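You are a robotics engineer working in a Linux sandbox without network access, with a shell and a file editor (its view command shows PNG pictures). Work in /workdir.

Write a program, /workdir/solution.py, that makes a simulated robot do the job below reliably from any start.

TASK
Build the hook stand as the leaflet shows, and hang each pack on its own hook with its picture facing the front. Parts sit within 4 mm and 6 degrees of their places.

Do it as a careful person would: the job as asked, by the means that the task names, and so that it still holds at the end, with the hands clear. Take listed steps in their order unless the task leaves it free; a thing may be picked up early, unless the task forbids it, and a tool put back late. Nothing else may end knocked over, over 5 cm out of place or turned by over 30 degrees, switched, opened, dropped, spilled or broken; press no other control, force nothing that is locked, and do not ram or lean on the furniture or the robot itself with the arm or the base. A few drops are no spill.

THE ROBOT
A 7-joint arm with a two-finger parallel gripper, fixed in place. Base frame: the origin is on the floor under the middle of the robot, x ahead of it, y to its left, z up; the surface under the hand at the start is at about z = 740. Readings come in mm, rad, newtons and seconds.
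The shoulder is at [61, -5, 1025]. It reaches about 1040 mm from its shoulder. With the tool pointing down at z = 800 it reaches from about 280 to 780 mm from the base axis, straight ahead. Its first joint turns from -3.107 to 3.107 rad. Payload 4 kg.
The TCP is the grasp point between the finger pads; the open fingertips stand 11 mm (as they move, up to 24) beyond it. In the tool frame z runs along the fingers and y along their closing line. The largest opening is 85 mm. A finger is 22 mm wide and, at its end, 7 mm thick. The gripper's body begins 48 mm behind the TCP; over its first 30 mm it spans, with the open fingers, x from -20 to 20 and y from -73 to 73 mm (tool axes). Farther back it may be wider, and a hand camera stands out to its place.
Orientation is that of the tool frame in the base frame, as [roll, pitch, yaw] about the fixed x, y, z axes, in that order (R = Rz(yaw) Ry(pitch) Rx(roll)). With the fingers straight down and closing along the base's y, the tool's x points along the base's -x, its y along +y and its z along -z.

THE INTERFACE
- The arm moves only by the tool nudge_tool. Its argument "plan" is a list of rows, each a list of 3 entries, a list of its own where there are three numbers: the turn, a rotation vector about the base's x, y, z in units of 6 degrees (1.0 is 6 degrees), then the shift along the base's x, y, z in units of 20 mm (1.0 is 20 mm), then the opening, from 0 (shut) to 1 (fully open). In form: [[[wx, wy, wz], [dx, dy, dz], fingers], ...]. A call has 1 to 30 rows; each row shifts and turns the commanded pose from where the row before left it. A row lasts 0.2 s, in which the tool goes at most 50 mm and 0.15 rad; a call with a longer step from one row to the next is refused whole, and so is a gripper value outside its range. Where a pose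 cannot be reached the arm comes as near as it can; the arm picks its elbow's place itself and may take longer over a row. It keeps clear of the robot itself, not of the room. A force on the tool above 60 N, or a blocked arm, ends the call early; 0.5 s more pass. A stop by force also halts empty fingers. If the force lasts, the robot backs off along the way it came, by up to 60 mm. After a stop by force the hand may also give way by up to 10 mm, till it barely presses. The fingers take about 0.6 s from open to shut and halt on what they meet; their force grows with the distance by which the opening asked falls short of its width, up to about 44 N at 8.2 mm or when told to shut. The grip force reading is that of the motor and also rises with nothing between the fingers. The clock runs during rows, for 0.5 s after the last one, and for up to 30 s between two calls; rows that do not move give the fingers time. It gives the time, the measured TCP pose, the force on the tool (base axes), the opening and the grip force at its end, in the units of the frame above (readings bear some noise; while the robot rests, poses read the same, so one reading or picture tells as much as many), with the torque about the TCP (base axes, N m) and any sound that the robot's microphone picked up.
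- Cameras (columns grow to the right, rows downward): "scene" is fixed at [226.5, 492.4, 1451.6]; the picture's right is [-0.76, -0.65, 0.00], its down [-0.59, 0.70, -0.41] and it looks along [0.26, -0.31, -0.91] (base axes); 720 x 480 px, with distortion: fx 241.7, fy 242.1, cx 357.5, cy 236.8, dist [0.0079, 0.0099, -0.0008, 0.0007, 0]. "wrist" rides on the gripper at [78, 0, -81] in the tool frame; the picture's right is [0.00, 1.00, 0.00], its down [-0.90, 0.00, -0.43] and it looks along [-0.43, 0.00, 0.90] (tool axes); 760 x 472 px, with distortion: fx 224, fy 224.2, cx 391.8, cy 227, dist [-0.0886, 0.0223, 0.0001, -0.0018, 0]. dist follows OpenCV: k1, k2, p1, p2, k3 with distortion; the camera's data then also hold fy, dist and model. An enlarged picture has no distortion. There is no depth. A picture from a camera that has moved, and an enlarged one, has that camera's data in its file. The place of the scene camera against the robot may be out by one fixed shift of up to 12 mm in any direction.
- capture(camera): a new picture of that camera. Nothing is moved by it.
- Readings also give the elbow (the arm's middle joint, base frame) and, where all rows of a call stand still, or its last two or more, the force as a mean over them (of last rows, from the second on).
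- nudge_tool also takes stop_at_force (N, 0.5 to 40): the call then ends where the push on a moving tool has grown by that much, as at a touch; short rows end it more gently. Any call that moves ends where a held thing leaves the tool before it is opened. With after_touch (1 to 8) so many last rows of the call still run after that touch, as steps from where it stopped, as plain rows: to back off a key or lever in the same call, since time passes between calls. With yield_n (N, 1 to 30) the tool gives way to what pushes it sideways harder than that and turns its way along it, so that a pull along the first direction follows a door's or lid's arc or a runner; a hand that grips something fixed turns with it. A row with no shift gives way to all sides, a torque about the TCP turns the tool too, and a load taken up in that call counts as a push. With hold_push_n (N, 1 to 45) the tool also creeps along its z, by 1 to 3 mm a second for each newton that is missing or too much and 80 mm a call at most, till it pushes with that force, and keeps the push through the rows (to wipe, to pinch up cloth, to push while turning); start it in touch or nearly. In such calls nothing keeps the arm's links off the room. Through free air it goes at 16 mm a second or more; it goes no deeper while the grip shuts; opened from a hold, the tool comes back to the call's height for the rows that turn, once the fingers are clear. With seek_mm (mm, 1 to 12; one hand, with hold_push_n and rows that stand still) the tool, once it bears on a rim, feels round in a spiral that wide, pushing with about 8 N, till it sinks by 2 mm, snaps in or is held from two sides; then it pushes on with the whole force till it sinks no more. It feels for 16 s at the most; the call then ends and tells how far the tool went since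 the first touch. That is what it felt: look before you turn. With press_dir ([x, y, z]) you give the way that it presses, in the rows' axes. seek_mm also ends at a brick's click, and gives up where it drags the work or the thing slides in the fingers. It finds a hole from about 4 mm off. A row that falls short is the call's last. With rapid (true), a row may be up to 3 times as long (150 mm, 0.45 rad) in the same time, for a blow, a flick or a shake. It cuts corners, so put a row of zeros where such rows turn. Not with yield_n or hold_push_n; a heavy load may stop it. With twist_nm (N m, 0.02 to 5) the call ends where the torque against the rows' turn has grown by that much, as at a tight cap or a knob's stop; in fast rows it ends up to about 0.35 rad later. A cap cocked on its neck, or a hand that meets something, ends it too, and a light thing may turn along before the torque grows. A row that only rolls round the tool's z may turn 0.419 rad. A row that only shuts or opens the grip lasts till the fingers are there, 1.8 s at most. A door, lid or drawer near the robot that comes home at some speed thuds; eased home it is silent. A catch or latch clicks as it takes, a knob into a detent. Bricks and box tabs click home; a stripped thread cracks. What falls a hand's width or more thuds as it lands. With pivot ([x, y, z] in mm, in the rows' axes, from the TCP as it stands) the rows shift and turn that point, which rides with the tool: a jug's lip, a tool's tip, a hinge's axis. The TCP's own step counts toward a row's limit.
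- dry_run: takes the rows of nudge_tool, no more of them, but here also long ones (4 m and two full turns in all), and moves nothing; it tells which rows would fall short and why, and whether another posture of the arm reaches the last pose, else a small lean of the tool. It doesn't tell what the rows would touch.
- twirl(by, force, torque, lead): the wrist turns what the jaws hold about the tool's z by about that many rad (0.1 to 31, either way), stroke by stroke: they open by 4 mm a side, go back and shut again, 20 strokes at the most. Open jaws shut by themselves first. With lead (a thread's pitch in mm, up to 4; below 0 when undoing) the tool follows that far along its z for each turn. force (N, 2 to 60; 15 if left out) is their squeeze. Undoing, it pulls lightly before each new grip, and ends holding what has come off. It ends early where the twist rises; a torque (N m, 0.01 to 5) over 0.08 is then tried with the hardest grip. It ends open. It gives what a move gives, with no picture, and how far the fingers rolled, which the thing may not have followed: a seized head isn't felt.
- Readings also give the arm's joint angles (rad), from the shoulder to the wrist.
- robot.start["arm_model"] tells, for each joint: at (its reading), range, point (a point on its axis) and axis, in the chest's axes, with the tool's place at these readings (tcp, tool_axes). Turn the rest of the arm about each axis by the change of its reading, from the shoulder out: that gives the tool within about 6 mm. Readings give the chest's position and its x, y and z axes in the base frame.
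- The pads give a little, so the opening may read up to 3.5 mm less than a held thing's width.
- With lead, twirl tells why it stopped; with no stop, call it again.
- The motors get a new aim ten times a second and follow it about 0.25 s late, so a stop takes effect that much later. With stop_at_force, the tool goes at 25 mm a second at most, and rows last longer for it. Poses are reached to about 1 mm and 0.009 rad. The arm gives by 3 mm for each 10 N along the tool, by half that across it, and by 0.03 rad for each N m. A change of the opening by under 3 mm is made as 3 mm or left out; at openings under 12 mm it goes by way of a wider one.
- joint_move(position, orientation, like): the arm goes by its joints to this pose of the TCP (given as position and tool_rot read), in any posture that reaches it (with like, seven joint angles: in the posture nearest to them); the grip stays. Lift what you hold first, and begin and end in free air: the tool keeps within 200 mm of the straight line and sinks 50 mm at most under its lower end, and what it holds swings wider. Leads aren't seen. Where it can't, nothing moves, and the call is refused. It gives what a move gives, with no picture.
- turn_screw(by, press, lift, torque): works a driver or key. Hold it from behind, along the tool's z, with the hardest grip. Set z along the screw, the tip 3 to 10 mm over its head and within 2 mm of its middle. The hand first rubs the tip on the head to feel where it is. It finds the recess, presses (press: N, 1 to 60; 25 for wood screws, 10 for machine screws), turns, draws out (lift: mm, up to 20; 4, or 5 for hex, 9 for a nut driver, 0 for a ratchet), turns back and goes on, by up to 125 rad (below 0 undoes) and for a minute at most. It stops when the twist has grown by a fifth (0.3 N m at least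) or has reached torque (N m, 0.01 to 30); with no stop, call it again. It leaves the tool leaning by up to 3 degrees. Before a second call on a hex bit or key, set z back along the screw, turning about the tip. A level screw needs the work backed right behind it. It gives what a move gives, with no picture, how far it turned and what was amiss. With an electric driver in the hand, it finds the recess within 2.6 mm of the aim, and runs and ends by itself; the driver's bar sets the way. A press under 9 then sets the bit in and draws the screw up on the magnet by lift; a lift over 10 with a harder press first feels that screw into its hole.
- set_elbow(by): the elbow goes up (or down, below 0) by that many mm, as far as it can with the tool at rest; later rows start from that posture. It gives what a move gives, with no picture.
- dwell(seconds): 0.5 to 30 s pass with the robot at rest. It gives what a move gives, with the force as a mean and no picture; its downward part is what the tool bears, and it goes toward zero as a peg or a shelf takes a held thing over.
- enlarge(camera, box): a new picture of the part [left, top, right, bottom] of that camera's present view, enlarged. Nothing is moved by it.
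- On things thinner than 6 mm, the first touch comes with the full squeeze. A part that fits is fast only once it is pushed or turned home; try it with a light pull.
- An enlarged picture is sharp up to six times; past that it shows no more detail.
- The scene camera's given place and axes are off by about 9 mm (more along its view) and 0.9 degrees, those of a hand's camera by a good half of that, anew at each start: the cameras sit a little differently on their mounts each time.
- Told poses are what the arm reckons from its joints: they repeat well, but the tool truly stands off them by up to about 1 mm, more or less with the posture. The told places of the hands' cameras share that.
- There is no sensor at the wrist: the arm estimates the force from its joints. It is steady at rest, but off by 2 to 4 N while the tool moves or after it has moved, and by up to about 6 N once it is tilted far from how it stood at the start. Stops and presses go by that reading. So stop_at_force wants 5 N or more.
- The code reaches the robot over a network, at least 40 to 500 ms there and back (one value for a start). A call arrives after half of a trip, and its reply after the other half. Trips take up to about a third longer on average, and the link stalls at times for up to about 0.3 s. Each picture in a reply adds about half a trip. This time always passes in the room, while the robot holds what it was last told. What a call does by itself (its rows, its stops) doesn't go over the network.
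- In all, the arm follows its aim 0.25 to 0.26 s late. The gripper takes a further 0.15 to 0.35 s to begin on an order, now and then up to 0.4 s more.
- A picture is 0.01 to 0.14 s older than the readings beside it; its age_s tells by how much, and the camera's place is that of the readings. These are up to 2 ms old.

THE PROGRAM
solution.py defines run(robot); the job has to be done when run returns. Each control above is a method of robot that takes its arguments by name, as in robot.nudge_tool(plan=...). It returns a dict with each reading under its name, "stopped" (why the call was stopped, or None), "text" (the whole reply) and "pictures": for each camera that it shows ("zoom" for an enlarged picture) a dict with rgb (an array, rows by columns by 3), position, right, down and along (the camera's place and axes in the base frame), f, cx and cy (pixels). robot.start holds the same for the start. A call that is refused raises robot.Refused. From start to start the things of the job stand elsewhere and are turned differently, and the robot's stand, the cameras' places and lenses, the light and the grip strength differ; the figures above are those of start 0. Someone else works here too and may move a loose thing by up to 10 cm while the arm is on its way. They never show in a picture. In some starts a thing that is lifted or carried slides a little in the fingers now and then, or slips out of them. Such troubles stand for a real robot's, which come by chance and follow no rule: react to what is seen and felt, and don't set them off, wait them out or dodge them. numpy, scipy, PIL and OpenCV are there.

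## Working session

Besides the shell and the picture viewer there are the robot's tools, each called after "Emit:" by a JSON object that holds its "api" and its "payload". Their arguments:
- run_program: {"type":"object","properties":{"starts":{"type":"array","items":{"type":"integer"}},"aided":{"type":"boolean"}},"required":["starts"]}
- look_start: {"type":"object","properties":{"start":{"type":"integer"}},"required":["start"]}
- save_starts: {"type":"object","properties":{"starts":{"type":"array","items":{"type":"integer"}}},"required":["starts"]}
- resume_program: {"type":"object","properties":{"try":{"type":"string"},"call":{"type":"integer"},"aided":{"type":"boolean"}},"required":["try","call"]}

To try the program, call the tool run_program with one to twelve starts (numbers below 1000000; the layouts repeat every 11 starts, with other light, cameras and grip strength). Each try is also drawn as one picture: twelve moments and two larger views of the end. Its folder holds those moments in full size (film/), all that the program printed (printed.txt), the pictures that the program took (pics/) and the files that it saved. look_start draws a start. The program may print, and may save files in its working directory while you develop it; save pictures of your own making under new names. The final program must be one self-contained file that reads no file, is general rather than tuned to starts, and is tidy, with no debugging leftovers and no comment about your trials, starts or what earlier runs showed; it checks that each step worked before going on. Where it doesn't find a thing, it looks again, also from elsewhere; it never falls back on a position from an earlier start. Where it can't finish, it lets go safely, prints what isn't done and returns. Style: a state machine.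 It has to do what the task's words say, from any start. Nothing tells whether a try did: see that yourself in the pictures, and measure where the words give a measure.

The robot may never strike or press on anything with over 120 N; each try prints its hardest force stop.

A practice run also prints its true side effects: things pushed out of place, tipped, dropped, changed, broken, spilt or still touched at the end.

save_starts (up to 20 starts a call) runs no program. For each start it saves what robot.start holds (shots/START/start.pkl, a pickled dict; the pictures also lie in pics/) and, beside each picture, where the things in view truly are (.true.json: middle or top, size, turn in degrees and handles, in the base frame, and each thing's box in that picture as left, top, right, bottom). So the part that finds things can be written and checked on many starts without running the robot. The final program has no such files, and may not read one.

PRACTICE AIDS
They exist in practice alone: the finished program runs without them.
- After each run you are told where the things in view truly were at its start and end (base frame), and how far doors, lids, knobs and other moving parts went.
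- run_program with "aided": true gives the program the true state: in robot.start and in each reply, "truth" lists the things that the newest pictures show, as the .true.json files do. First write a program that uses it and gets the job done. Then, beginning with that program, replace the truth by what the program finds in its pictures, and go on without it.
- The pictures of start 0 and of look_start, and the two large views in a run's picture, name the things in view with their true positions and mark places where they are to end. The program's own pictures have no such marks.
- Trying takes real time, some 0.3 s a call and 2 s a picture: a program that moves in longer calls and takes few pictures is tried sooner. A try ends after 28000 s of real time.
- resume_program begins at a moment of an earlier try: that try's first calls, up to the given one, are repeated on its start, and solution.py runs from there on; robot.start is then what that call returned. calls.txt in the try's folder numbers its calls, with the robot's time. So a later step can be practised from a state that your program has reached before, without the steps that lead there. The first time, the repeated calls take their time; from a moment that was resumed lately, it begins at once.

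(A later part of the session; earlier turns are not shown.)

```bash
cd /workdir; cat src/a_poses.py src/b_shapes.py src/c_arm.py
```

```text
"""Builds the hook stand from its parts and hangs the three packs on it.

The hand camera is calibrated on the stand's foot.  Every part is then measured by
fitting its outline to pictures: where it lies, how it sits in the fingers, and where
it has come to rest.  Lengths are in mm and poses are 4x4 matrices in the base frame.
"""
import collections
import contextlib
import enum
import functools
import itertools
import math

import cv2
import numpy as np
from scipy.optimize import least_squares
from scipy.spatial.transform import Rotation

TABLE_Z = 740.0
FULL_OPENING = 85.0
X_AXIS, Y_AXIS, Z_AXIS = np.eye(3)


class Trouble(Exception):
    """A step did not go as planned."""


class Moved(Trouble):
    """A thing is no longer where it was seen."""


class Dropped(Trouble):
    """The part is no longer between the fingers."""


# ----------------------------------------------------------------------------- poses

def shift(x=0.0, y=0.0, z=0.0):
    pose = np.eye(4)
    pose[:3, 3] = x, y, z
    return pose


def twist(step):
    """The pose made of the shift step[:3] and the rotation vector step[3:] (rad)."""
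    pose = shift(*step[:3])
    pose[:3, :3] = cv2.Rodrigues(np.array(step[3:], float))[0]
    return pose


def turn(axis, degrees):
    return twist([0, 0, 0, *(math.radians(degrees) * np.asarray(axis))])


def inverse(pose):
    back = np.eye(4)
    back[:3, :3] = pose[:3, :3].T
    back[:3, 3] = -pose[:3, :3].T @ pose[:3, 3]
    return back


def carry(pose, points):
    return np.asarray(points, float) @ pose[:3, :3].T + pose[:3, 3]


def heading(pose):
    """Direction of a pose's x axis seen from above, in degrees."""
    return math.degrees(math.atan2(pose[1, 0], pose[0, 0]))


def laid_flat(pose):
    return shift(*pose[:2, 3], TABLE_Z) @ turn(Z_AXIS, heading(pose))


def rotation_between(a, b):
    """The rotation vector, in the outer frame, that turns pose a into pose b."""
    return Rotation.from_matrix(b[:3, :3] @ a[:3, :3].T).as_rotvec()


def gap(a, b):
    """Distance (mm) and angle (degrees) between two poses."""
    cosine = (np.sum(a[:3, :3] * b[:3, :3]) - 1) / 2
    return np.linalg.norm(a[:3, 3] - b[:3, 3]), math.degrees(math.acos(np.clip(cosine, -1, 1)))


def blend(a, b, share):
    pose = twist([0, 0, 0, *(share * rotation_between(a, b))]) @ a
    pose[:3, 3] = a[:3, 3] + share * (b[:3, 3] - a[:3, 3])
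    return pose


def subdivide(poses, step, angle):
    """The poses after the first, with more put in so that no step is too long."""
    dense = []
    for a, b in zip(poses, poses[1:]):
        distance, turned = gap(a, b)
        count = max(1, math.ceil(max(distance / step, turned / angle)))
        dense += [blend(a, b, (i + 1) / count) for i in range(count)]
    return dense


def unit(vectors):
    return vectors / np.maximum(np.linalg.norm(vectors, axis=-1, keepdims=True), 1e-9)


def grid(*axes):
    return np.array(list(itertools.product(*axes)), float)


def span(reach, step):
    count = int(round(reach / step))
    return np.arange(-count, count + 1) * step



# ---------------------------------------------------------------------------- shapes

def box_distance(points, boxes):
    """Distance from each point to the nearest box; below zero inside a box."""
    beyond = np.maximum(boxes[:, :, 0] - points[:, None], points[:, None] - boxes[:, :, 1])
    outside = np.sqrt((np.maximum(beyond, 0) ** 2).sum(2))
    return (outside + np.minimum(beyond.max(2), 0)).min(1)


def ring(x0, x1, y0, y1, z):
    return [(x0, y0, z), (x1, y0, z), (x1, y1, z), (x0, y1, z), (x0, y0, z)]


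def both_sides(boxes, axis):
    """The boxes and their mirror images across this axis."""
    boxes = np.array(boxes, float).reshape(-1, 3, 2)
    mirrored = boxes.copy()
    mirrored[:, axis] = -boxes[:, axis, ::-1]
    return np.vstack([boxes, mirrored]).reshape(-1, 6).tolist()


class Shape:
    """Boxes (x0, x1, y0, y1, z0, z1), lines and round wires, sampled along their length."""

    def __init__(self, boxes, lines=(), wires=(), creases=True, spacing=2.0):
        self.boxes = np.array(boxes, float).reshape(-1, 3, 2)
        self.spacing = spacing
        rows = [self._creases()] if creases else []
        for paths, on_wire in ((lines, False), (wires, True)):
            rows += [self._samples(a, b, on_wire) for path in paths for a, b in zip(path, path[1:])]
        rows = np.vstack(rows)
        self.points, self.tangents, self.on_wire = rows[:, :3], rows[:, 3:6], rows[:, 6] > 0
        self.corners = grid(*zip(self.points.min(0), self.points.max(0)))
        self.middle = self.corners.mean(0)
        self.radius = np.linalg.norm(self.corners[0] - self.middle)

    def _samples(self, a, b, on_wire=False):
        a, b = np.array(a, float), np.array(b, float)
        count = max(1, round(np.linalg.norm(b - a) / self.spacing))
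        points = a + np.outer((np.arange(count) + 0.5) / count, b - a)
        return np.hstack([points, np.tile([*unit(b - a), on_wire], (count, 1))])

    def _creases(self):
        """Samples of those box edges that are edges of the whole solid."""
        rows = []
        for box in self.boxes:
            for a, b in itertools.combinations(grid(*box), 2):
                if np.count_nonzero(a - b) == 1:
                    samples = self._samples(a, b)
                    quarters = grid(*[[0] if along else [-0.1, 0.1] for along in a - b])
                    filled = sum(box_distance(samples[:, :3] + quarter, self.boxes) < 0
                                 for quarter in quarters)
                    rows.append(samples[filled % 2 == 1])
        return np.vstack(rows)


class Body:
    """A shape at a pose."""

    def __init__(self, shape, pose):
        self.shape, self.pose = shape, pose

    @property
    def middle(self):
        return carry(self.pose, self.shape.middle)

    @property
    def corners(self):
        return carry(self.pose, self.shape.corners)

    @property
    def lowest(self):
        return (self.shape.points @ self.pose[2, :3]).min() + self.pose[2, 3]

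    @property
    def highest(self):
        return (self.shape.points @ self.pose[2, :3]).max() + self.pose[2, 3]

    def blocks(self, eye, points):
        """Which of the points this body hides; the camera's own housing hides nothing."""
        back = inverse(self.pose)
        near = 40 / np.linalg.norm(points - eye, axis=1, keepdims=True)
        eye = carry(back, eye)
        slope = 1 / (carry(back, points) - eye + 1e-9)[:, None]
        low = (self.shape.boxes[:, :, 0] + 0.2 - eye) * slope
        high = (self.shape.boxes[:, :, 1] - 0.2 - eye) * slope
        enter, leave = np.minimum(low, high).max(2), np.maximum(low, high).min(2)
        return ((enter < leave) & (leave > near) & (enter < 1)).any(1)

    def clearance(self, other, enough=30.0):
        """The gap to another body, told up to `enough`."""
        least = enough
        for a, b in ((self, other), (other, self)):
            relative = inverse(b.pose) @ a.pose
            bounds = b.shape.corners[[0, -1]].T[None]
            if box_distance(carry(relative, [a.shape.middle]), bounds) > a.shape.radius + least:
                break
            points = carry(relative, a.shape.points)
            points = points[box_distance(points, bounds) < least]
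            if len(points):
                least = min(least, box_distance(points, b.shape.boxes).min())
        return least


def fingertip(opening):
    """How far the fingertips stand beyond the TCP."""
    return math.sqrt(57.5 ** 2 - (opening / 2 - 5.5) ** 2) - 33


@functools.lru_cache(maxsize=None)
def hand_shape(opening):
    half, tip = opening / 2, fingertip(opening)
    finger = [(-11, 11, half, half + 7.5, tip - 37.5, tip),
              (-9, 9, half + 7, half + 13, tip - 38, tip - 17),
              (-13.5, 13.5, half + 2, half + 19, tip - 46, tip - 36),
              (-13.5, 13.5, half + 19, half + 25, tip - 46, tip - 41),
              (-13.5, 13.5, half + 2, half + 31, tip - 57, tip - 45.5)]
    for share in np.linspace(0, 1, 5):
        y, z = 13.2 + share * (half - 5.5), -77.5 + share * (tip + 33)
        finger.append((-19.5, 19.5, y - 5.5, y + 5.5, z - 6, z + 6))
        y, z = 62 + share * (half - 37), -87 + share * (tip + 34)
        finger.append((-13.5, 13.5, y - 7, y + 7, z - 8, z + 6))
    body = [(-37.5, 37.5, -37.5, 37.5, -150, -63), (-47, 47, -47, 47, -350, -150),
            (-62, -37, -18, 18, -135, -95), (40, 85, -46, 46, -175, -140),
            (37, 68, -13, 13, -125, -95), (68, 101, -13, 13, -110, -75)]
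    return Shape(both_sides(finger, 1) + body, spacing=5.0)


def hand_at(tool, opening):
    return Body(hand_shape(round(opening)), tool)


def post_shape():
    levels = [ring(-r, r, -r, r, z) for r, z in ((5, -75), (7.5, -71), (7.5, 71), (5, 75))]
    return Shape([(-7.5, 7.5, -7.5, 7.5, -71, 71), (-5, 5, -5, 5, -75, 75)],
                 lines=levels + list(zip(*levels))[:4], creases=False)


def bar_shape():
    """A web with slanted teeth between the notches, and a cap at each end."""
    teeth = [(14, 21), (15.8, 25.2), (56.2, 25.2), (58, 21),
             (86, 21), (87.8, 25.2), (101.2, 25.2), (103, 21)]
    teeth = [(-x, z) for x, z in teeth[::-1]] + teeth
    lines = [[(x, -4, z), (x, 4, z)] for x, z in teeth]
    for side in (-1, 1):
        cap = [ring(side * 103.1, side * 127, -11.9, 11.9, z) for z in (0, 25)]
        lines += [[(x, side * 4, z) for x, z in teeth], [(-103, side * 4, 1), (103, side * 4, 1)],
                  *cap, *list(zip(*cap))[:4]]
    return Shape([(-103, 103, -4, 4, 1, 21)] + both_sides(
        [(103.1, 127, -11.9, 11.9, 0, 25), (15.8, 56.2, -4, 4, 21, 25.2),
         (87.8, 101.2, -4, 4, 21, 25.2)], 0), lines=lines, creases=False)


def leaflet_shape():
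    """A leaning sheet whose lower edge lies along x, with steps of boxes under it."""
    steps = [(-210, 210, 0.53 * z + 1, 193, z - 12, z) for z in range(12, 265, 12)]
    sheet = [(-210, 0, 0), (210, 0, 0), (210, 140, 264), (-210, 140, 264), (-210, 0, 0)]
    return Shape(steps, lines=[sheet], creases=False, spacing=5.0)


# The front of every part faces its own -y.
FOOT = Shape([(-130, 130, -55, 55, 0, 10)] + both_sides(
    [(103, 127, 23, 27, 10, 42), (103, 127, 43, 47, 10, 42),
     (103, 107, 27, 43, 10, 42), (123, 127, 27, 43, 10, 42)], 0),
    lines=[ring(-100.8, 100.8, -50.5, -21.8, 10.2)])
POST = post_shape()
BAR = bar_shape()
HOOK = Shape([(-13, 13, -6.8, 6.8, -3, 0), (-13, 13, -6.8, -4.4, -32.2, -3),
              (-13, 13, 4.4, 6.8, -23, -3)],
             wires=[[(-8, -7, -26), (-8, -60, -26), (-8, -65, -23.1), (-6.5, -67.5, -22.5),
                     (6.5, -67.5, -22.5), (8, -65, -23.1), (8, -60, -26), (8, -7, -26)]])
PACK = Shape([(-22.8, 22.8, -10.9, 10.9, 0, 74.6), (-23, 23, -0.9, 0.9, 74.6, 83.8),
              (-23, 23, -0.9, 0.9, 94, 104)] + both_sides([(14, 23, -0.9, 0.9, 83.8, 94)], 0))
BLOCK = Shape([(-132.5, 132.5, -32.5, 32.5, 0, 8.5), (-132.5, -41.5, -32.5, 32.5, 8.5, 31),
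               (-37, 127, 13.5, 21.5, 8.5, 45)])
LEAFLET = leaflet_shape()

# ------------------------------------------------------------------------------- arm

SHOULDER = np.array([60.0, 0.0, 1025.0])
UPPER_ARM, FOREARM, WRIST_TO_TCP = 420.8, 314.3, 309.5
FULL_STRETCH, WRIST_BEND = 727.0, 1.97
POINT_DOWN = turn(Y_AXIS, 180)


def bearing(point):
    """Direction of a point from the arm's first axis, in degrees."""
    return math.degrees(math.atan2(point[1] - SHOULDER[1], point[0] - SHOULDER[0]))


def radius_of(point):
    return math.hypot(point[0] - SHOULDER[0], point[1] - SHOULDER[1])


def around(direction, radius, z):
    """The pose at this bearing and radius from the first axis, x pointing outward."""
    return shift(*SHOULDER[:2]) @ turn(Z_AXIS, direction) @ shift(radius, 0, z)


def posture(tool):
    """Joint angles with the elbow up, and how far the wrist is from the shoulder."""
    wrist = tool[:3, 3] - WRIST_TO_TCP * tool[:3, 2] - SHOULDER
    stretch = np.linalg.norm(wrist)
    cosine = (stretch ** 2 - UPPER_ARM ** 2 - FOREARM ** 2) / (2 * UPPER_ARM * FOREARM)
    q1 = math.atan2(wrist[1], wrist[0])
    q4 = math.acos(np.clip(cosine, -1, 1))
    q2 = math.acos(wrist[2] / stretch) - math.atan2(
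        FOREARM * math.sin(q4), UPPER_ARM + FOREARM * math.cos(q4))
    hand = (twist([0, 0, 0, 0, -q2 - q4, 0]) @ twist([0, 0, 0, 0, 0, -q1]) @ tool)[:3, :3]
    q5 = -math.atan2(hand[1, 2], hand[0, 2])
    q6 = math.acos(np.clip(hand[2, 2], -1, 1))
    q7 = math.atan2(hand[2, 1], hand[2, 0])
    return np.array([q1, q2, 0.0, q4, q5, q6, q7]), stretch


def tool_at(q):
    """The inverse of posture."""
    arm = twist([*SHOULDER, 0, 0, q[0]]) @ twist([0, 0, 0, 0, q[1], 0]) @ shift(z=UPPER_ARM)
    arm = arm @ twist([0, 0, 0, 0, q[3], 0]) @ shift(z=FOREARM) @ twist([0, 0, 0, 0, 0, -q[4]])
    return arm @ twist([0, 0, 0, 0, q[5], 0]) @ twist([0, 0, WRIST_TO_TCP, 0, 0, math.pi - q[6]])


def ease(tool):
    """How far a pose is inside the arm's limits, in mm or in half degrees."""
    q, stretch = posture(tool)
    spare = min(2.45 - q[3], 2.3 - abs(q[4]), q[5] - 0.3, WRIST_BEND - q[5], 2.92 - abs(q[6]))
    return min(FULL_STRETCH - stretch, 2 * math.degrees(spare))


class Arm:
    """Moves the tool through poses and keeps track of the commanded pose."""

    def __init__(self, robot):
        self.robot = robot
        self._read(robot.start)
        self.aim = self.pose.copy()
        self.opening = min(self.width, FULL_OPENING)

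    def _read(self, reply):
        self.pose = shift(*reply["position"])
        self.pose[:3, :3] = Rotation.from_euler("xyz", reply["tool_rot"]).as_matrix()
        self.width = reply["grip_width"]
        self.squeeze = reply["finger_force"]
        self.force = np.array(reply["force"])
        self.joints = np.array(reply["joint angles"])

    @property
    def hand(self):
        return hand_at(self.pose, min(self.width, FULL_OPENING))

    @property
    def swivel(self):
        """How far (rad) the joints are from the posture with the elbow up."""
        return np.abs(self.joints - posture(self.pose)[0]).max()

    def _row(self, a, b):
        return [(rotation_between(a, b) / math.radians(6)).tolist(),
                ((b[:3, 3] - a[:3, 3]) / 20).tolist(), self.opening / FULL_OPENING]

    def move(self, poses, step=35.0, guard=None, settle=2):
        """Goes through the poses.  Returns False where it was stopped on the way."""
        dense = subdivide([self.aim, *poses], step, min(7.5, step * 0.4))
        dense += [dense[-1]] * settle
        options = {"stop_at_force": guard} if guard else {}
        for first in range(0, len(dense), 30):
            chunk = [self.aim] + dense[first:first + 30]
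            reply = self.robot.nudge_tool(
                plan=[self._row(a, b) for a, b in zip(chunk, chunk[1:])], **options)
            self._read(reply)
            self.aim = chunk[-1]
            distance, angle = gap(self.aim, self.pose)
            if reply["stopped"] or distance > 12 or angle > 4:
                self.aim = self.pose.copy()
                return False
        if not guard:
            self.aim = blend(self.aim, self.pose, 1.0 if distance > 2 or angle > 0.8 else 0.25)
        return True

    def set_opening(self, opening):
        self.opening = float(np.clip(opening, 0, FULL_OPENING))
        self._read(self.robot.nudge_tool(plan=[self._row(self.aim, self.aim)] * 2))

    def raise_elbow(self):
        self._read(self.robot.set_elbow(by=250))
        self.aim = self.pose.copy()

    def unwind(self, tool):
        """Goes by the joints to this pose, with the elbow up."""
        reply = self.robot.joint_move(
            position=tool[:3, 3].tolist(),
            orientation=Rotation.from_matrix(tool[:3, :3]).as_euler("xyz").tolist(),
            like=posture(tool)[0].tolist())
        self._read(reply)
        self.aim = self.pose.copy()
```

```bash
cd /workdir; cat src/d_vision.py
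```

```text
# ---------------------------------------------------------------------------- vision

# Hue (degrees), saturation and brightness (share of white) of each colour.
COLOURS = {
    "yellow": ((48, 75), (0.55, 1), (0.45, 9)),
    "red": ((-18, 10), (0.38, 1), (0.15, 9)),
    "blue": ((198, 238), (0.45, 1), (0.12, 9)),
    "green": ((100, 150), (0.45, 1), (0.12, 9)),
    "purple": ((248, 292), (0.35, 1), (0.12, 9)),
    "pine": ((31, 52), (0.15, 0.65), (0.62, 9)),
    "wood": ((12, 42), (0.18, 0.8), (0.2, 0.8)),
    "pale": ((-30, 330), (0, 0.17), (0.55, 9)),
}
MAP_CELL = 3.0


def sample(image, pixels):
    """Values of the image at a two-dimensional array of pixel positions."""
    return cv2.remap(image, pixels.astype(np.float32), None, cv2.INTER_LINEAR,
                     borderMode=cv2.BORDER_REPLICATE)


def white_of(pictures):
    """The colour that white things have under this light."""
    rgb = np.vstack([picture.rgb[::4, ::4].reshape(-1, 3) for picture in pictures])
    rgb = rgb[rgb.max(1) < 252]
    return np.median(rgb[rgb.min(1) >= np.percentile(rgb.min(1), 88)], axis=0)


def camera_pose(shot):
    axes = np.transpose([shot["right"], shot["down"], shot["along"]])
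    pose = shift(*shot["position"])
    pose[:3, :3] = Rotation.from_matrix(axes).as_matrix()
    return pose


class Picture:
    """An undistorted picture from the hand camera."""

    def __init__(self, shot, hand, mount):
        self.pose = camera_pose(shot) @ mount
        self.rgb, self.hand = shot["rgb"], hand
        self.focal, self.centre = shot["f"], np.array([shot["cx"], shot["cy"]])
        self.size = np.array(self.rgb.shape[1::-1])
        self._tones, self._masks = {}, {}

    @property
    def eye(self):
        return self.pose[:3, 3]

    def project(self, points):
        seen = carry(inverse(self.pose), points)
        return self.centre + self.focal * seen[..., :2] / np.maximum(seen[..., 2:], 1.0)

    def inside(self, pixels, margin=4):
        return ((pixels > margin) & (pixels < self.size - 1 - margin)).all(-1)

    def tone(self, blur):
        if blur not in self._tones:
            self._tones[blur] = cv2.GaussianBlur(np.sqrt(self.rgb + np.float32(4)), (0, 0), blur)
        return self._tones[blur]

    def mask(self, colour, white):
        if colour not in self._masks:
            self._masks[colour] = self._classify(colour, white)
        return self._masks[colour]

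    def _classify(self, colour, white):
        balanced = (self.tone(1) ** 2 - 4) / np.float32(white)
        hsv = cv2.cvtColor(np.maximum(balanced, 0), cv2.COLOR_RGB2HSV)
        hsv[..., 0] = (hsv[..., 0] + 30) % 360 - 30
        low, high = np.transpose(COLOURS["wood"])
        bench = hsv[((hsv >= low) & (hsv <= high)).all(2)]
        low, high = np.transpose(COLOURS[colour])
        if colour == "pine" and len(bench):  # yellower and lighter than the bench
            low[[0, 2]] = np.median(bench[:, 0]) + 3.5, np.median(bench[:, 2]) * 1.08
        return ((hsv >= low) & (hsv <= high)).all(2).astype(np.float32)

    def unhidden(self, points, bodies):
        """Indices of the points that are in the picture with nothing in front."""
        index = np.flatnonzero(self.inside(self.project(points)))
        for body in [*bodies, self.hand]:
            index = index[~body.blocks(self.eye, points[index])]
        return index


class Camera:
    """Takes enlarged pictures with the hand camera."""

    def __init__(self, robot, arm):
        self.robot, self.arm = robot, arm
        shot = robot.start["pictures"]["wrist"]
        self.told_place = inverse(arm.pose) @ camera_pose(shot)
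        self.mount = np.eye(4)
        self.lens = np.array([[shot["f"], 0, shot["cx"]], [0, shot["fy"], shot["cy"]], [0, 0, 1]])
        self.distortion = np.array(shot["dist"], float)
        self.size = np.array(shot["rgb"].shape[1::-1])

    @property
    def place(self):
        """The camera's pose in the tool frame."""
        return self.told_place @ self.mount

    def _enlarge(self, seen, margin):
        seen = np.column_stack([seen[:, :2], np.maximum(seen[:, 2], 20)])
        pixels = cv2.projectPoints(seen, np.zeros(3), np.zeros(3), self.lens, self.distortion)[0]
        pixels = np.clip(pixels[:, 0], 0, self.size)
        size = np.clip(np.ptp(pixels, axis=0) + 2 * margin, self.size / 6, self.size)
        corner = np.clip((pixels.min(0) + pixels.max(0) - size) / 2, 0, self.size - size)
        reply = self.robot.enlarge(camera="wrist", box=[int(v) for v in (*corner, *corner + size)])
        return Picture(reply["pictures"]["zoom"], self.arm.hand, self.mount)

    def close_up(self, points, margin=14):
        return self._enlarge(carry(inverse(self.arm.pose @ self.place), points), margin)

    def wide(self):
        """A picture of the whole field that the fingers leave free."""
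        return self._enlarge(grid([0], [-105, 9], [100]), 0)


class Outline:
    """The edges of a body that a picture should show."""

    on_wire = False
    vagueness = 0.15  # how far, in mm, such a line may be seen from where it is
    least_blur = 0.0

    def __init__(self, picture, body, others, limit=400):
        shape = body.shape
        chosen = shape.on_wire == self.on_wire
        points = carry(body.pose, shape.points[chosen])
        index = picture.unhidden(points, [body, *others])
        stride = max(1, math.ceil(len(index) / limit))
        index = index[::stride]
        tangents = shape.tangents[chosen][index] @ body.pose[:3, :3].T
        self.picture, self.points = picture, points[index]
        self.pixels = picture.project(self.points)
        ahead = picture.project(self.points + 0.1 * tangents) - self.pixels
        self.along = unit(ahead)
        self.normals = self.along @ [[0, 1], [-1, 0]]
        self.grain = carry(inverse(picture.pose), self.points)[:, 2] / picture.focal
        # Each sample counts by its length on view, and a line against the background
        # counts more than one between two faces.
        sight = unit(self.points - picture.eye)
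        backed = np.all([body.blocks(picture.eye, self.points + 60 * sight
                                     + side * unit(np.cross(tangents, sight)))
                         for side in (-0.8, 0.8)], axis=0)
        length = np.linalg.norm(ahead, axis=1) * 10 * self.grain * shape.spacing * stride
        self.weights = length * np.where(backed, 0.35, 1.0)

    def _blur(self, millimetres):
        pixels = max(millimetres, self.least_blur) / np.median(self.grain)
        return 2 ** int(np.clip(np.log2(pixels), 0, 3))

    def _contrast(self, look, pixels, way, apart):
        return np.linalg.norm(look(pixels + apart * way) - look(pixels - apart * way), axis=2)

    def support(self, motions, tolerance):
        """For each motion of the body, the length of outline that then lies on edges."""
        blur = self._blur(tolerance * 0.7)
        look = functools.partial(sample, self.picture.tone(blur))
        moved = self.points @ motions[:, :3, :3].transpose(0, 2, 1) + motions[:, None, :3, 3]
        pixels = self.picture.project(moved)
        across, along = (self._contrast(look, pixels, way, 1.3 * blur)
                         for way in (self.normals, self.along))
        contrast = np.maximum(across - along, 0)
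        return (contrast / (contrast + 1.2) * self.picture.inside(pixels)) @ self.weights

    def offsets(self, reach):
        """How far (mm) the likeliest edge lies from each sample, and how clear it is."""
        def look(pixels):
            return sum(sample(tone, pixels + k * self.along) for k in (-3, -1, 1, 3)) / 4

        blur = self._blur(reach / 3)
        tone = self.picture.tone(blur)
        limit = max(2.5 * blur, reach / np.median(self.grain))
        steps = span(limit + 0.5 * blur, blur / 2)
        line = self.pixels + steps[:, None, None] * self.normals
        slope = self._contrast(look, line, self.normals, blur).T
        before, here, after, steps = slope[:, :-2], slope[:, 1:-1], slope[:, 2:], steps[1:-1]
        merit = ((here > before) & (here >= after)) * np.minimum(here, 1.5)
        merit = merit * np.exp(-1.5 * (steps / limit) ** 2)
        best = np.arange(len(merit)), merit.argmax(1)
        bend = np.minimum(before[best] - 2 * here[best] + after[best], -1e-6)
        offset = steps[best[1]] + np.clip(0.25 * (before[best] - after[best]) / bend, -1, 1) * blur
        return offset * self.grain, np.clip((here[best] - 0.15) / 0.5, 0, 1) * (merit[best] > 0)

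    def slopes(self, frame):
        """How the samples move across their edges with a twist of this frame."""
        camera = self.picture.pose
        skew = -((self.pixels - self.picture.centre) * self.normals).sum(1) / self.picture.focal
        push = np.column_stack([self.normals, skew]) @ camera[:3, :3].T @ frame[:3, :3]
        return np.hstack([push, np.cross(carry(inverse(frame), self.points), push)])


class WireOutline(Outline):
    """The wires of a body; they show as streaks that differ from what lies on either side."""

    on_wire = True
    vagueness = 0.35
    least_blur = 1.0

    def _contrast(self, look, pixels, way, apart):
        middle, aside = look(pixels), way * np.maximum(3 / self.grain, 2 * apart)[:, None]
        return np.minimum(*(np.linalg.norm(look(pixels + side * aside) - middle, axis=2)
                            for side in (-1, 1)))


def outlines(body, pictures, others, limit=400):
    sorts = (Outline, WireOutline) if body.shape.on_wire.any() else (Outline,)
    found = [sort(picture, body, others, limit) for picture in pictures for sort in sorts]
    return [outline for outline in found if len(outline.points) >= 6]


def agreement(body, pictures, others):
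    """The share of the body's outline that lies on edges, and the length on view.

    Lines across count as much as lines along, so a long thing cannot slide unnoticed.
    """
    rated = total = 0.0
    for picture in pictures:
        eased = Body(body.shape, body.pose)
        if len(pictures) > 1:  # far-apart views disagree by a millimetre or two
            refine(eased, shift(*body.middle), np.array([2, 2, 2, 0, 0, 0.01]), [picture],
                   others, (3, 2))
        found, sought = np.eye(2), 2 * np.eye(2)
        for outline in outlines(eased, [picture], others, 800):
            offset, clarity = outline.offsets(4 * outline.vagueness + 2 * np.median(outline.grain))
            scatter = np.hypot(2 * outline.vagueness, 0.9 * outline.grain)
            hit = clarity * np.exp(-0.5 * (offset / scatter) ** 2)
            found = found + (outline.normals.T * outline.weights * hit) @ outline.normals
            sought = sought + (outline.normals.T * outline.weights) @ outline.normals
        length = np.trace(sought) - 4
        rated += length * math.sqrt(np.linalg.det(found) / np.linalg.det(sought))
        total += length
    return rated / max(total, 1.0), total


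def refine(body, frame, freedom, pictures, others, reaches):
    """Draws the body onto the edges by twists of `frame` about as large as `freedom`."""
    prior, total = 1 / (freedom + 1e-6) ** 2, np.zeros(6)
    for reach in reaches:
        rows = [np.zeros((0, 9))]
        for outline in outlines(body, pictures, others):
            offset, clarity = outline.offsets(reach)
            noise = np.hypot(outline.vagueness, 0.5 * outline.grain)
            rows.append(np.column_stack([
                outline.slopes(frame), offset, np.maximum(reach / 3, 2 * noise),
                clarity * outline.weights / (20 * noise ** 2)]))
        rows = np.vstack(rows)
        slopes, (offset, scale, trust), step = rows[:, :6], rows[:, 6:].T, np.zeros(6)
        for softness in (3, 2, 1.5, 1, 1, 1):
            weight = trust / (1 + ((offset - slopes @ step) / (softness * scale)) ** 2) ** 2
            step = np.linalg.solve((slopes.T * weight) @ slopes + np.diag(prior),
                                   (slopes.T * weight) @ offset - prior * total)
        total += step
        body.pose = frame @ twist(step) @ inverse(frame) @ body.pose


def distinct(twists, support, count, apart):
    """The best supported twists that are no near neighbours of better ones."""
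    twists, chosen = twists[np.argsort(-support)], []
    while len(twists) and len(chosen) < count:
        chosen.append(twists[0])
        twists = twists[(np.abs(twists - twists[0]) > apart).any(1)]
    return np.array(chosen)


def locate(body, frame, freedom, pictures, others, rivals=1):
    """Searches round the body's pose for its outline.  Returns the body as found, rated.

    `freedom` gives the shifts (mm) along and the turns (degrees) about the axes of `frame`.
    The search runs from coarse to fine; `rivals` guesses are followed to the end.
    """
    def motions(twists):
        moves = np.tile(np.eye(4), (len(twists), 1, 1))
        moves[:, :3, :3] = Rotation.from_rotvec(twists[:, 3:]).as_matrix()
        moves[:, :3, 3] = twists[:, :3]
        return frame @ moves @ inverse(frame)

    freedom = np.array([*freedom[:3], *np.radians(freedom[3:])])
    lever = np.linalg.norm(carry(body.pose, body.shape.points) - frame[:3, 3], axis=1).max()
    scales = np.array([1, 1, 1, *[1.5 / lever] * 3])
    step = 0.8
    while np.prod([len(span(f, step * s)) for f, s in zip(freedom, scales)]) > 2500:
        step *= 1.15
    twists = grid(*[span(f, step * s) for f, s in zip(freedom, scales)])
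    views = outlines(body, pictures, others, 160)
    while True:
        moves = motions(twists)
        support = sum((view.support(moves, step) for view in views), np.zeros(len(twists)))
        support *= 1 - 0.03 * ((twists / (freedom + 1e-6)) ** 2).sum(1)
        if step <= 1.2:
            break
        step /= 2
        nearby = grid(*[[-step * s, 0, step * s] if f > step * s else [0]
                        for f, s in zip(freedom, scales)])
        best = distinct(twists, support, max(4, 2500 // len(nearby)), 2.5 * step * scales)
        twists = np.unique((best[:, None] + nearby).reshape(-1, 6).round(6), axis=0)
    guesses = [Body(body.shape, move @ body.pose)
               for move in motions(distinct(twists, support, rivals, 2 * scales))]
    for guess in guesses:
        refine(guess, frame, freedom, pictures, others, (1.5, 1.0, 0.7, 0.5))
        guess.rating, guess.on_view = agreement(guess, pictures, others)
    return max(guesses, key=lambda guess: guess.rating)


def solve_mount(pictures, sightings):
    """How the camera sits on its mount, from sightings of one thing that lies flat.

    Returns the correction of the camera's pose, the thing's pose and the worst misfit in mm.
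    """
    corners, first = sightings[0].shape.corners, laid_flat(sightings[0].pose)

    def place(x):
        return first @ twist([x[6], x[7], 0, 0, 0, x[8]])

    def misfit(x):
        common = carry(place(x), corners)
        errors = []
        for picture, sighting in zip(pictures, sightings):
            seen = carry(inverse(picture.pose) @ sighting.pose, corners)
            told = carry(inverse(picture.pose @ twist(x[:6])), common)
            errors.append(told[:, :2] * seen[:, 2:] / told[:, 2:] - seen[:, :2])
        return np.concatenate([np.ravel(errors), x[:3] / 20, x[3:6] * 10])

    solution = least_squares(misfit, np.zeros(9), loss="soft_l1", x_scale="jac")
    return twist(solution.x[:6]), place(solution.x), np.abs(solution.fun[:-6]).max()


class TopView:
    """A map of the bench, made by laying the pictures onto level planes."""

    def __init__(self, pictures, white):
        self.pictures, self.white = pictures, white
        eyes = np.array([picture.eye[:2] for picture in pictures])
        self.origin = eyes.min(0) - 400
        xs, ys = (np.arange(a, b, MAP_CELL) for a, b in zip(self.origin, eyes.max(0) + 400))
        self.cells = np.dstack(np.meshgrid(xs, ys))

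    def share(self, colour, z):
        """For each cell at this height, the share of its views that show the colour."""
        points = np.dstack([self.cells, np.full(self.cells.shape[:2], z)])
        hits = views = 0.0
        for picture in self.pictures:
            pixels = picture.project(points)
            seen = picture.inside(pixels, 0)
            hits = hits + seen * sample(picture.mask(colour, self.white), pixels)
            views = views + seen
        return np.float32(hits / np.maximum(views, 1))

    def look_up(self, layer, points):
        return sample(layer, (points[None, :, :2] - self.origin) / MAP_CELL)[0]

    def patches(self, colour, z, length, width, count):
        """Poses of the best matches for a level rectangle of this colour."""
        share = self.share(colour, z)
        offsets = span(math.hypot(length, width) / 2 + 18, MAP_CELL)
        x, y = np.meshgrid(offsets, offsets)
        angles = np.arange(0, 180, min(15, 600 / length))
        matches = []
        for angle in np.radians(angles):
            beyond = np.maximum(np.abs(x * np.cos(angle) + y * np.sin(angle)) - length / 2,
                                np.abs(y * np.cos(angle) - x * np.sin(angle)) - width / 2)
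            core, rim = beyond <= 0, (beyond > 3) & (beyond < 15)
            matches.append(cv2.filter2D(share, -1, np.float32(core / core.sum() - rim / rim.sum())))
        best, turned = np.max(matches, 0), np.argmax(matches, 0)
        poses = []
        while len(poses) < count and best.max() > 0.12:
            cell = np.unravel_index(best.argmax(), best.shape)
            poses.append(shift(*self.cells[cell], z) @ turn(Z_AXIS, angles[turned[cell]]))
            best[np.linalg.norm(self.cells - self.cells[cell], axis=2) < 0.6 * length] = 0
        return poses
```

```bash
cd /workdir; cat src/e_parts.py
```

```text
# ----------------------------------------------------------------------------- parts

# The tool's pose in the part's frame, the width held, the opening asked, the lean and a cost.
Grasp = collections.namedtuple("Grasp", "pose width ask lean cost")


def grasps(width, ask, points, spins, leans, depths):
    """Grasps from the part's top, with the fingertips `depth` beyond each point."""
    found = []
    for (i, point), spin, lean, (j, depth) in itertools.product(
            enumerate(points), spins, leans, enumerate(depths)):
        pose = shift(*point) @ turn(Z_AXIS, spin) @ turn(Y_AXIS, lean) @ POINT_DOWN
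        found.append(Grasp(pose @ shift(z=depth - fingertip(width)), width, ask, lean,
                           30 * i + 15 * j + abs(lean) + 0.3 * max(lean, 0)))
    return found


class Rest:
    """A way for a thing to lie, known by a level patch of its colour."""

    def __init__(self, shape, tip, patch, length, width, turns, freedom):
        self.pose = tip @ shift(*-np.array(patch))
        self.height = -Body(shape, self.pose).lowest
        self.length, self.width, self.turns = length, width, turns
        self.freedom = (freedom[0], freedom[0], 0, 0, 0, freedom[1])


class Kind:
    """What all parts of one sort share.

    paint: points that show the part's colour.  twins: turns that leave it the same.
    way_in: shifts from its place that lead it there.  press: how far past its place it is sent.
    guard: the force (N) at which that move is given up.
    play: how far it may sit off a seat, as shifts and turns about `pivot`, where it is borne.
    """

    def __init__(self, shape, paint=(), rests=(), grasps=(), twins=(np.eye(4),), way_in=(),
                 press=0.0, guard=14, pivot=(0, 0, 0), play=()):
        self.shape, self.paint, self.grasps, self.twins = shape, paint, grasps, twins
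        self.rests = [Rest(shape, *rest) for rest in rests]
        self.way_in, self.press, self.guard = [shift(*offset) for offset in way_in], press, guard
        self.pivot, self.play = shift(*pivot), play


UPRIGHT, HALF_TURN = np.eye(4), turn(Z_AXIS, 180)
FOOT_KIND = Kind(
    FOOT, grid(span(95, 10), [-48, -24], [10]), [(UPRIGHT, (0, -36, 10), 201, 29, (0, 180), (15, 4))],
    [grasp for x in (-115, 115)
     for grasp in grasps(24, 0, [(x, 35, 26)], (0, 90, 180, 270), span(20, 10), [6])])
BLOCK_KIND = Kind(BLOCK, grid(span(125, 10), [-25], [8]),
                  [(UPRIGHT, (0, 0, 15), 265, 65, (0, 180), (15, 5))])
LEAFLET_KIND = Kind(LEAFLET, grid(span(200, 10), [2], [4]),
                    [(UPRIGHT, (0, 20, 5), 420, 30, (0, 180), (25, 4))])
POST_KIND = Kind(
    POST, grasps=grasps(15, 0, [(0, 0, 57)], (0, 90, 180, 270), span(60, 10), (14, -1)),
    twins=[turn(Z_AXIS, spin) @ turn(X_AXIS, end)
           for end in (0, 180) for spin in (0, 90, 180, 270)],
    way_in=[(0, 0, 42), (0, 0, 0)], press=3.0, pivot=(0, 0, -60), play=(3, 3, 4, 2, 2, 2))
BAR_KIND = Kind(
    BAR, grid(span(120, 6), [0], [15]),
    [(UPRIGHT, (0, 0, 22), 254, 10, (0,), (8, 4))],
    grasps(8, 0, [(x, 0, 12) for x in (0, 25, -25)], (0, 180), span(30, 10), (9, 4)),
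    twins=[UPRIGHT, HALF_TURN], way_in=[(0, 0, 31), (0, 0, 0)], press=3.0,
    play=(5, 5, 5, 1.5, 1.5, 1.5))
BETWEEN_HOOKS = grasps(8, 8, [(x, 0, 20) for x in (36, -36)], (0, 180), span(30, 10), [4])
HOOK_KIND = Kind(
    HOOK, grasps=grasps(13.6, 0, [(0, 0, -9)], (0, 180), span(40, 10), (10, 5)),
    way_in=[(0, -3, 38), (0, -3, 23.5), (0, -0.2, 23.5), (0, -0.2, 0)], press=2.0,
    play=(5, 4, 0.5, 5, 1, 2))
PACK_KIND = Kind(
    PACK, grid([-19, 19], [0], [80, 89, 99]),
    [(UPRIGHT, (0, 0, 75), 46, 22, (0, 45, 90, 135), (20, 24))],
    grasps(46, 43, [(0, 0, 62)], (90, 270), span(50, 10), (6, -5)),
    way_in=[(0, -53, 6), (0, -30, 6), (0, -20, 4.5), (0, 0, 4), (0, 0, 0.5)], guard=8,
    pivot=(0, 0, 94), play=(5, 10, 2, 4, 3, 6))

# Places as the leaflet shows them, and where the block holds its parts.
SOCKETS = [shift(x, 35, 87) for x in (-115, 115)]
BAR_PLACE = shift(0, 35, 142)
NOTCHES = [shift(x, 0, 24) for x in (-72, 0, 72)]
ON_HOOK = shift(0, -33.5, -118.5)
# The joints have play: a hook hangs a little low, and more so once the stand bears a pack.
EMPTY_SAG, LOADED_SAG = shift(0, 0, -2.0), shift(0, -2.5, -4.2)
CARD_CHROMA = np.array([0.17, 0.03, -0.2])
PACK_COLOURS = ["blue", "green", "purple"]
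BLOCK_HOLES = [shift(x, 0, 83) for x in (-64, -112)]
BLOCK_RAIL = [shift(x, 17, 48) for x in (-12.5, 45.5, 103.5)]


class Thing(Body):
    """Something on the bench; its pose is None while it is not found.

    holder: the thing that it stands in or hangs on.  slot: which of its kind's places it is for.
    home: it has been seen to sit there as it should.
    """

    def __init__(self, name, kind, colour=None, slot=None):
        super().__init__(kind.shape, None)
        self.name, self.kind, self.colour, self.slot = name, kind, colour, slot
        self.holder, self.home = None, False
        self.facing_known = kind is not PACK_KIND
        self.tries = 0


class Bench:
    """All that is known about the things on the bench."""

    def __init__(self):
        self.foot = Thing("foot", FOOT_KIND, "yellow")
        self.block = Thing("hook block", BLOCK_KIND, "pine")
        self.posts = [Thing(f"post {i + 1}", POST_KIND) for i in range(2)]
        self.bar = Thing("crossbar", BAR_KIND, "red", 0)
        self.hooks = [Thing(f"hook {i + 1}", HOOK_KIND) for i in range(3)]
        self.packs = [Thing(f"{colour} pack", PACK_KIND, colour, slot)
                      for slot, colour in enumerate(PACK_COLOURS)]
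        self.steps = [self.posts, [self.bar], self.hooks, self.packs]
        self.parts = [part for step in self.steps for part in step]
        self.leaflets = []
        self.white = None

    def bodies(self, *but):
        return [thing for thing in (self.foot, self.block, *self.parts, *self.leaflets)
                if thing.pose is not None and thing not in but]

    def fitted(self, kind):
        return {part.slot: part for part in self.parts if part.kind is kind and part.home}

    def move(self, thing, pose):
        """Gives a thing a new pose; what it holds goes with it."""
        for part in self.parts:
            if part.holder is thing:
                part.pose = pose @ inverse(thing.pose) @ part.pose
        thing.pose = pose

    def free_slots(self, part):
        """The places that this part could go to now."""
        ready = {POST_KIND: [0, 1], BAR_KIND: [0] * (len(self.fitted(POST_KIND)) == 2),
                 HOOK_KIND: [0, 1, 2] * len(self.fitted(BAR_KIND)),
                 PACK_KIND: [slot for slot in self.fitted(HOOK_KIND) if slot == part.slot]}
        taken = [other.slot for other in self.parts
                 if other is not part and other.kind is part.kind and other.holder is self.foot]
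        return [slot for slot in ready[part.kind] if slot not in taken]

    def drawn_place(self, kind, slot):
        """The place in the leaflet, in the foot's frame."""
        if kind is POST_KIND:
            return SOCKETS[slot]
        if kind is BAR_KIND:
            return BAR_PLACE
        return BAR_PLACE @ NOTCHES[slot] @ (ON_HOOK if kind is PACK_KIND else UPRIGHT)

    def place(self, kind, slot):
        """Where the part has to go."""
        drawn = self.foot.pose @ self.drawn_place(kind, slot)
        if kind is not PACK_KIND:
            return drawn
        loaded = any(pack.holder for pack in self.packs)
        return drawn @ (LOADED_SAG if loaded else EMPTY_SAG)

    def sits_well(self, part, slack=1.0):
        """Whether the part is borne at its place, and level."""
        place, pivot = self.place(part.kind, part.slot), part.kind.pivot
        turned = np.degrees(place[:3, :3].T @ rotation_between(place, part.pose))
        allowed = np.array((6, 1.2, 1.2) if part.kind is BAR_KIND else (8, 6, 6))
        return (gap(place @ pivot, part.pose @ pivot)[0] < 4 * slack
                and (np.abs(turned) < slack * allowed).all())

    def way_out(self, part):
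        """The part's poses from clear of its holder down to where it is."""
        if part.holder is self.foot:
            return [part.pose @ offset for offset in part.kind.way_in[:-1]] + [part.pose]
        return [shift(z=40 if part.holder else 20) @ part.pose, part.pose]


def tint(thing, body, pictures, others, white):
    """The share of the thing's painted points that show its colour with it at this pose."""
    points, values = carry(body.pose, thing.kind.paint), [np.zeros(0)]
    for picture in pictures:
        index = picture.unhidden(points, others)
        if len(index):
            mask = picture.mask(thing.colour, white)
            values.append(sample(mask, picture.project(points[index])[None])[0])
    values = np.concatenate(values)
    return values.mean() if len(values) else 0.0


def sightings(thing, view, others, uncalibrated=False):
    """Yields each likely place of the thing on the bench top."""
    for rest in thing.kind.rests:
        for patch in view.patches(thing.colour, TABLE_Z + rest.height, rest.length, rest.width, 6):
            guesses = [Body(thing.shape, patch @ turn(Z_AXIS, angle) @ rest.pose)
                       for angle in rest.turns]
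            freedom = (15, 15, 18, 1, 1, 4) if uncalibrated else rest.freedom
            found = max((locate(guess, patch, freedom, view.pictures, others)
                         for guess in guesses), key=lambda body: body.rating)
            if (found.rating > 0.5 and all(found.clearance(other) > -3 for other in others)
                    and tint(thing, found, view.pictures, others, view.white) > 0.5):
                yield found


def search(thing, view, others, uncalibrated=False):
    """The best sighting of the whole thing, or None."""
    best = None
    for found in sightings(thing, view, others, uncalibrated):
        whole = any(picture.inside(picture.project(found.corners), -10).all()
                    for picture in view.pictures)
        if whole and (best is None or found.rating > best.rating):
            best = found
            if best.rating > 0.72:
                break
    return best


def search_leaflets(view, others):
    """The leaflets that face the robot; the hand has to keep clear of them."""
    leaflets, wood = [], view.share("wood", TABLE_Z)
    found = sightings(Thing("leaflet", LEAFLET_KIND, "pale"), view, others)
    for sheet in sorted(found, key=lambda body: -body.rating):
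        before = carry(sheet.pose, grid(span(200, 10), [-12], [0]))
        if (sheet.rating > 0.6 and sheet.pose[:3, 1] @ (sheet.middle - SHOULDER) > 0
                and view.look_up(wood, before).mean() > 0.4
                and all(sheet.clearance(other) > 0 for other in leaflets)):
            leaflets.append(sheet)
    return leaflets


def faces_front(pack, picture, others, white):
    """Whether the pack's -y face is the one with the picture; None where that is unclear.

    The picture is printed on the pack's own colour, while the back is plain card.
    """
    def chroma(points):
        logs = np.log(sample(picture.tone(1), picture.project(points)[None])[0] ** 2 / white)
        return logs - logs.mean(1, keepdims=True) - CARD_CHROMA

    slant = pack.pose[:3, 1] @ unit(picture.eye - pack.middle)
    face = carry(pack.pose, grid(span(18, 3), [math.copysign(11, slant)], np.arange(36, 69, 2)))
    face = face[picture.unhidden(face, [pack, *others])]
    tab = carry(pack.pose, grid([-19, 19], [0], np.arange(78, 101, 2)))
    tab = tab[picture.unhidden(tab, others)]
    if abs(slant) < 0.3 or len(face) < 80 or len(tab) < 5:
        return None
    own = np.median(chroma(tab), axis=0)
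    coloured = np.percentile(chroma(face) @ own / (own @ own), 85)
    return None if 0.27 < coloured < 0.36 else bool((coloured > 0.3) == (slant < 0))
```

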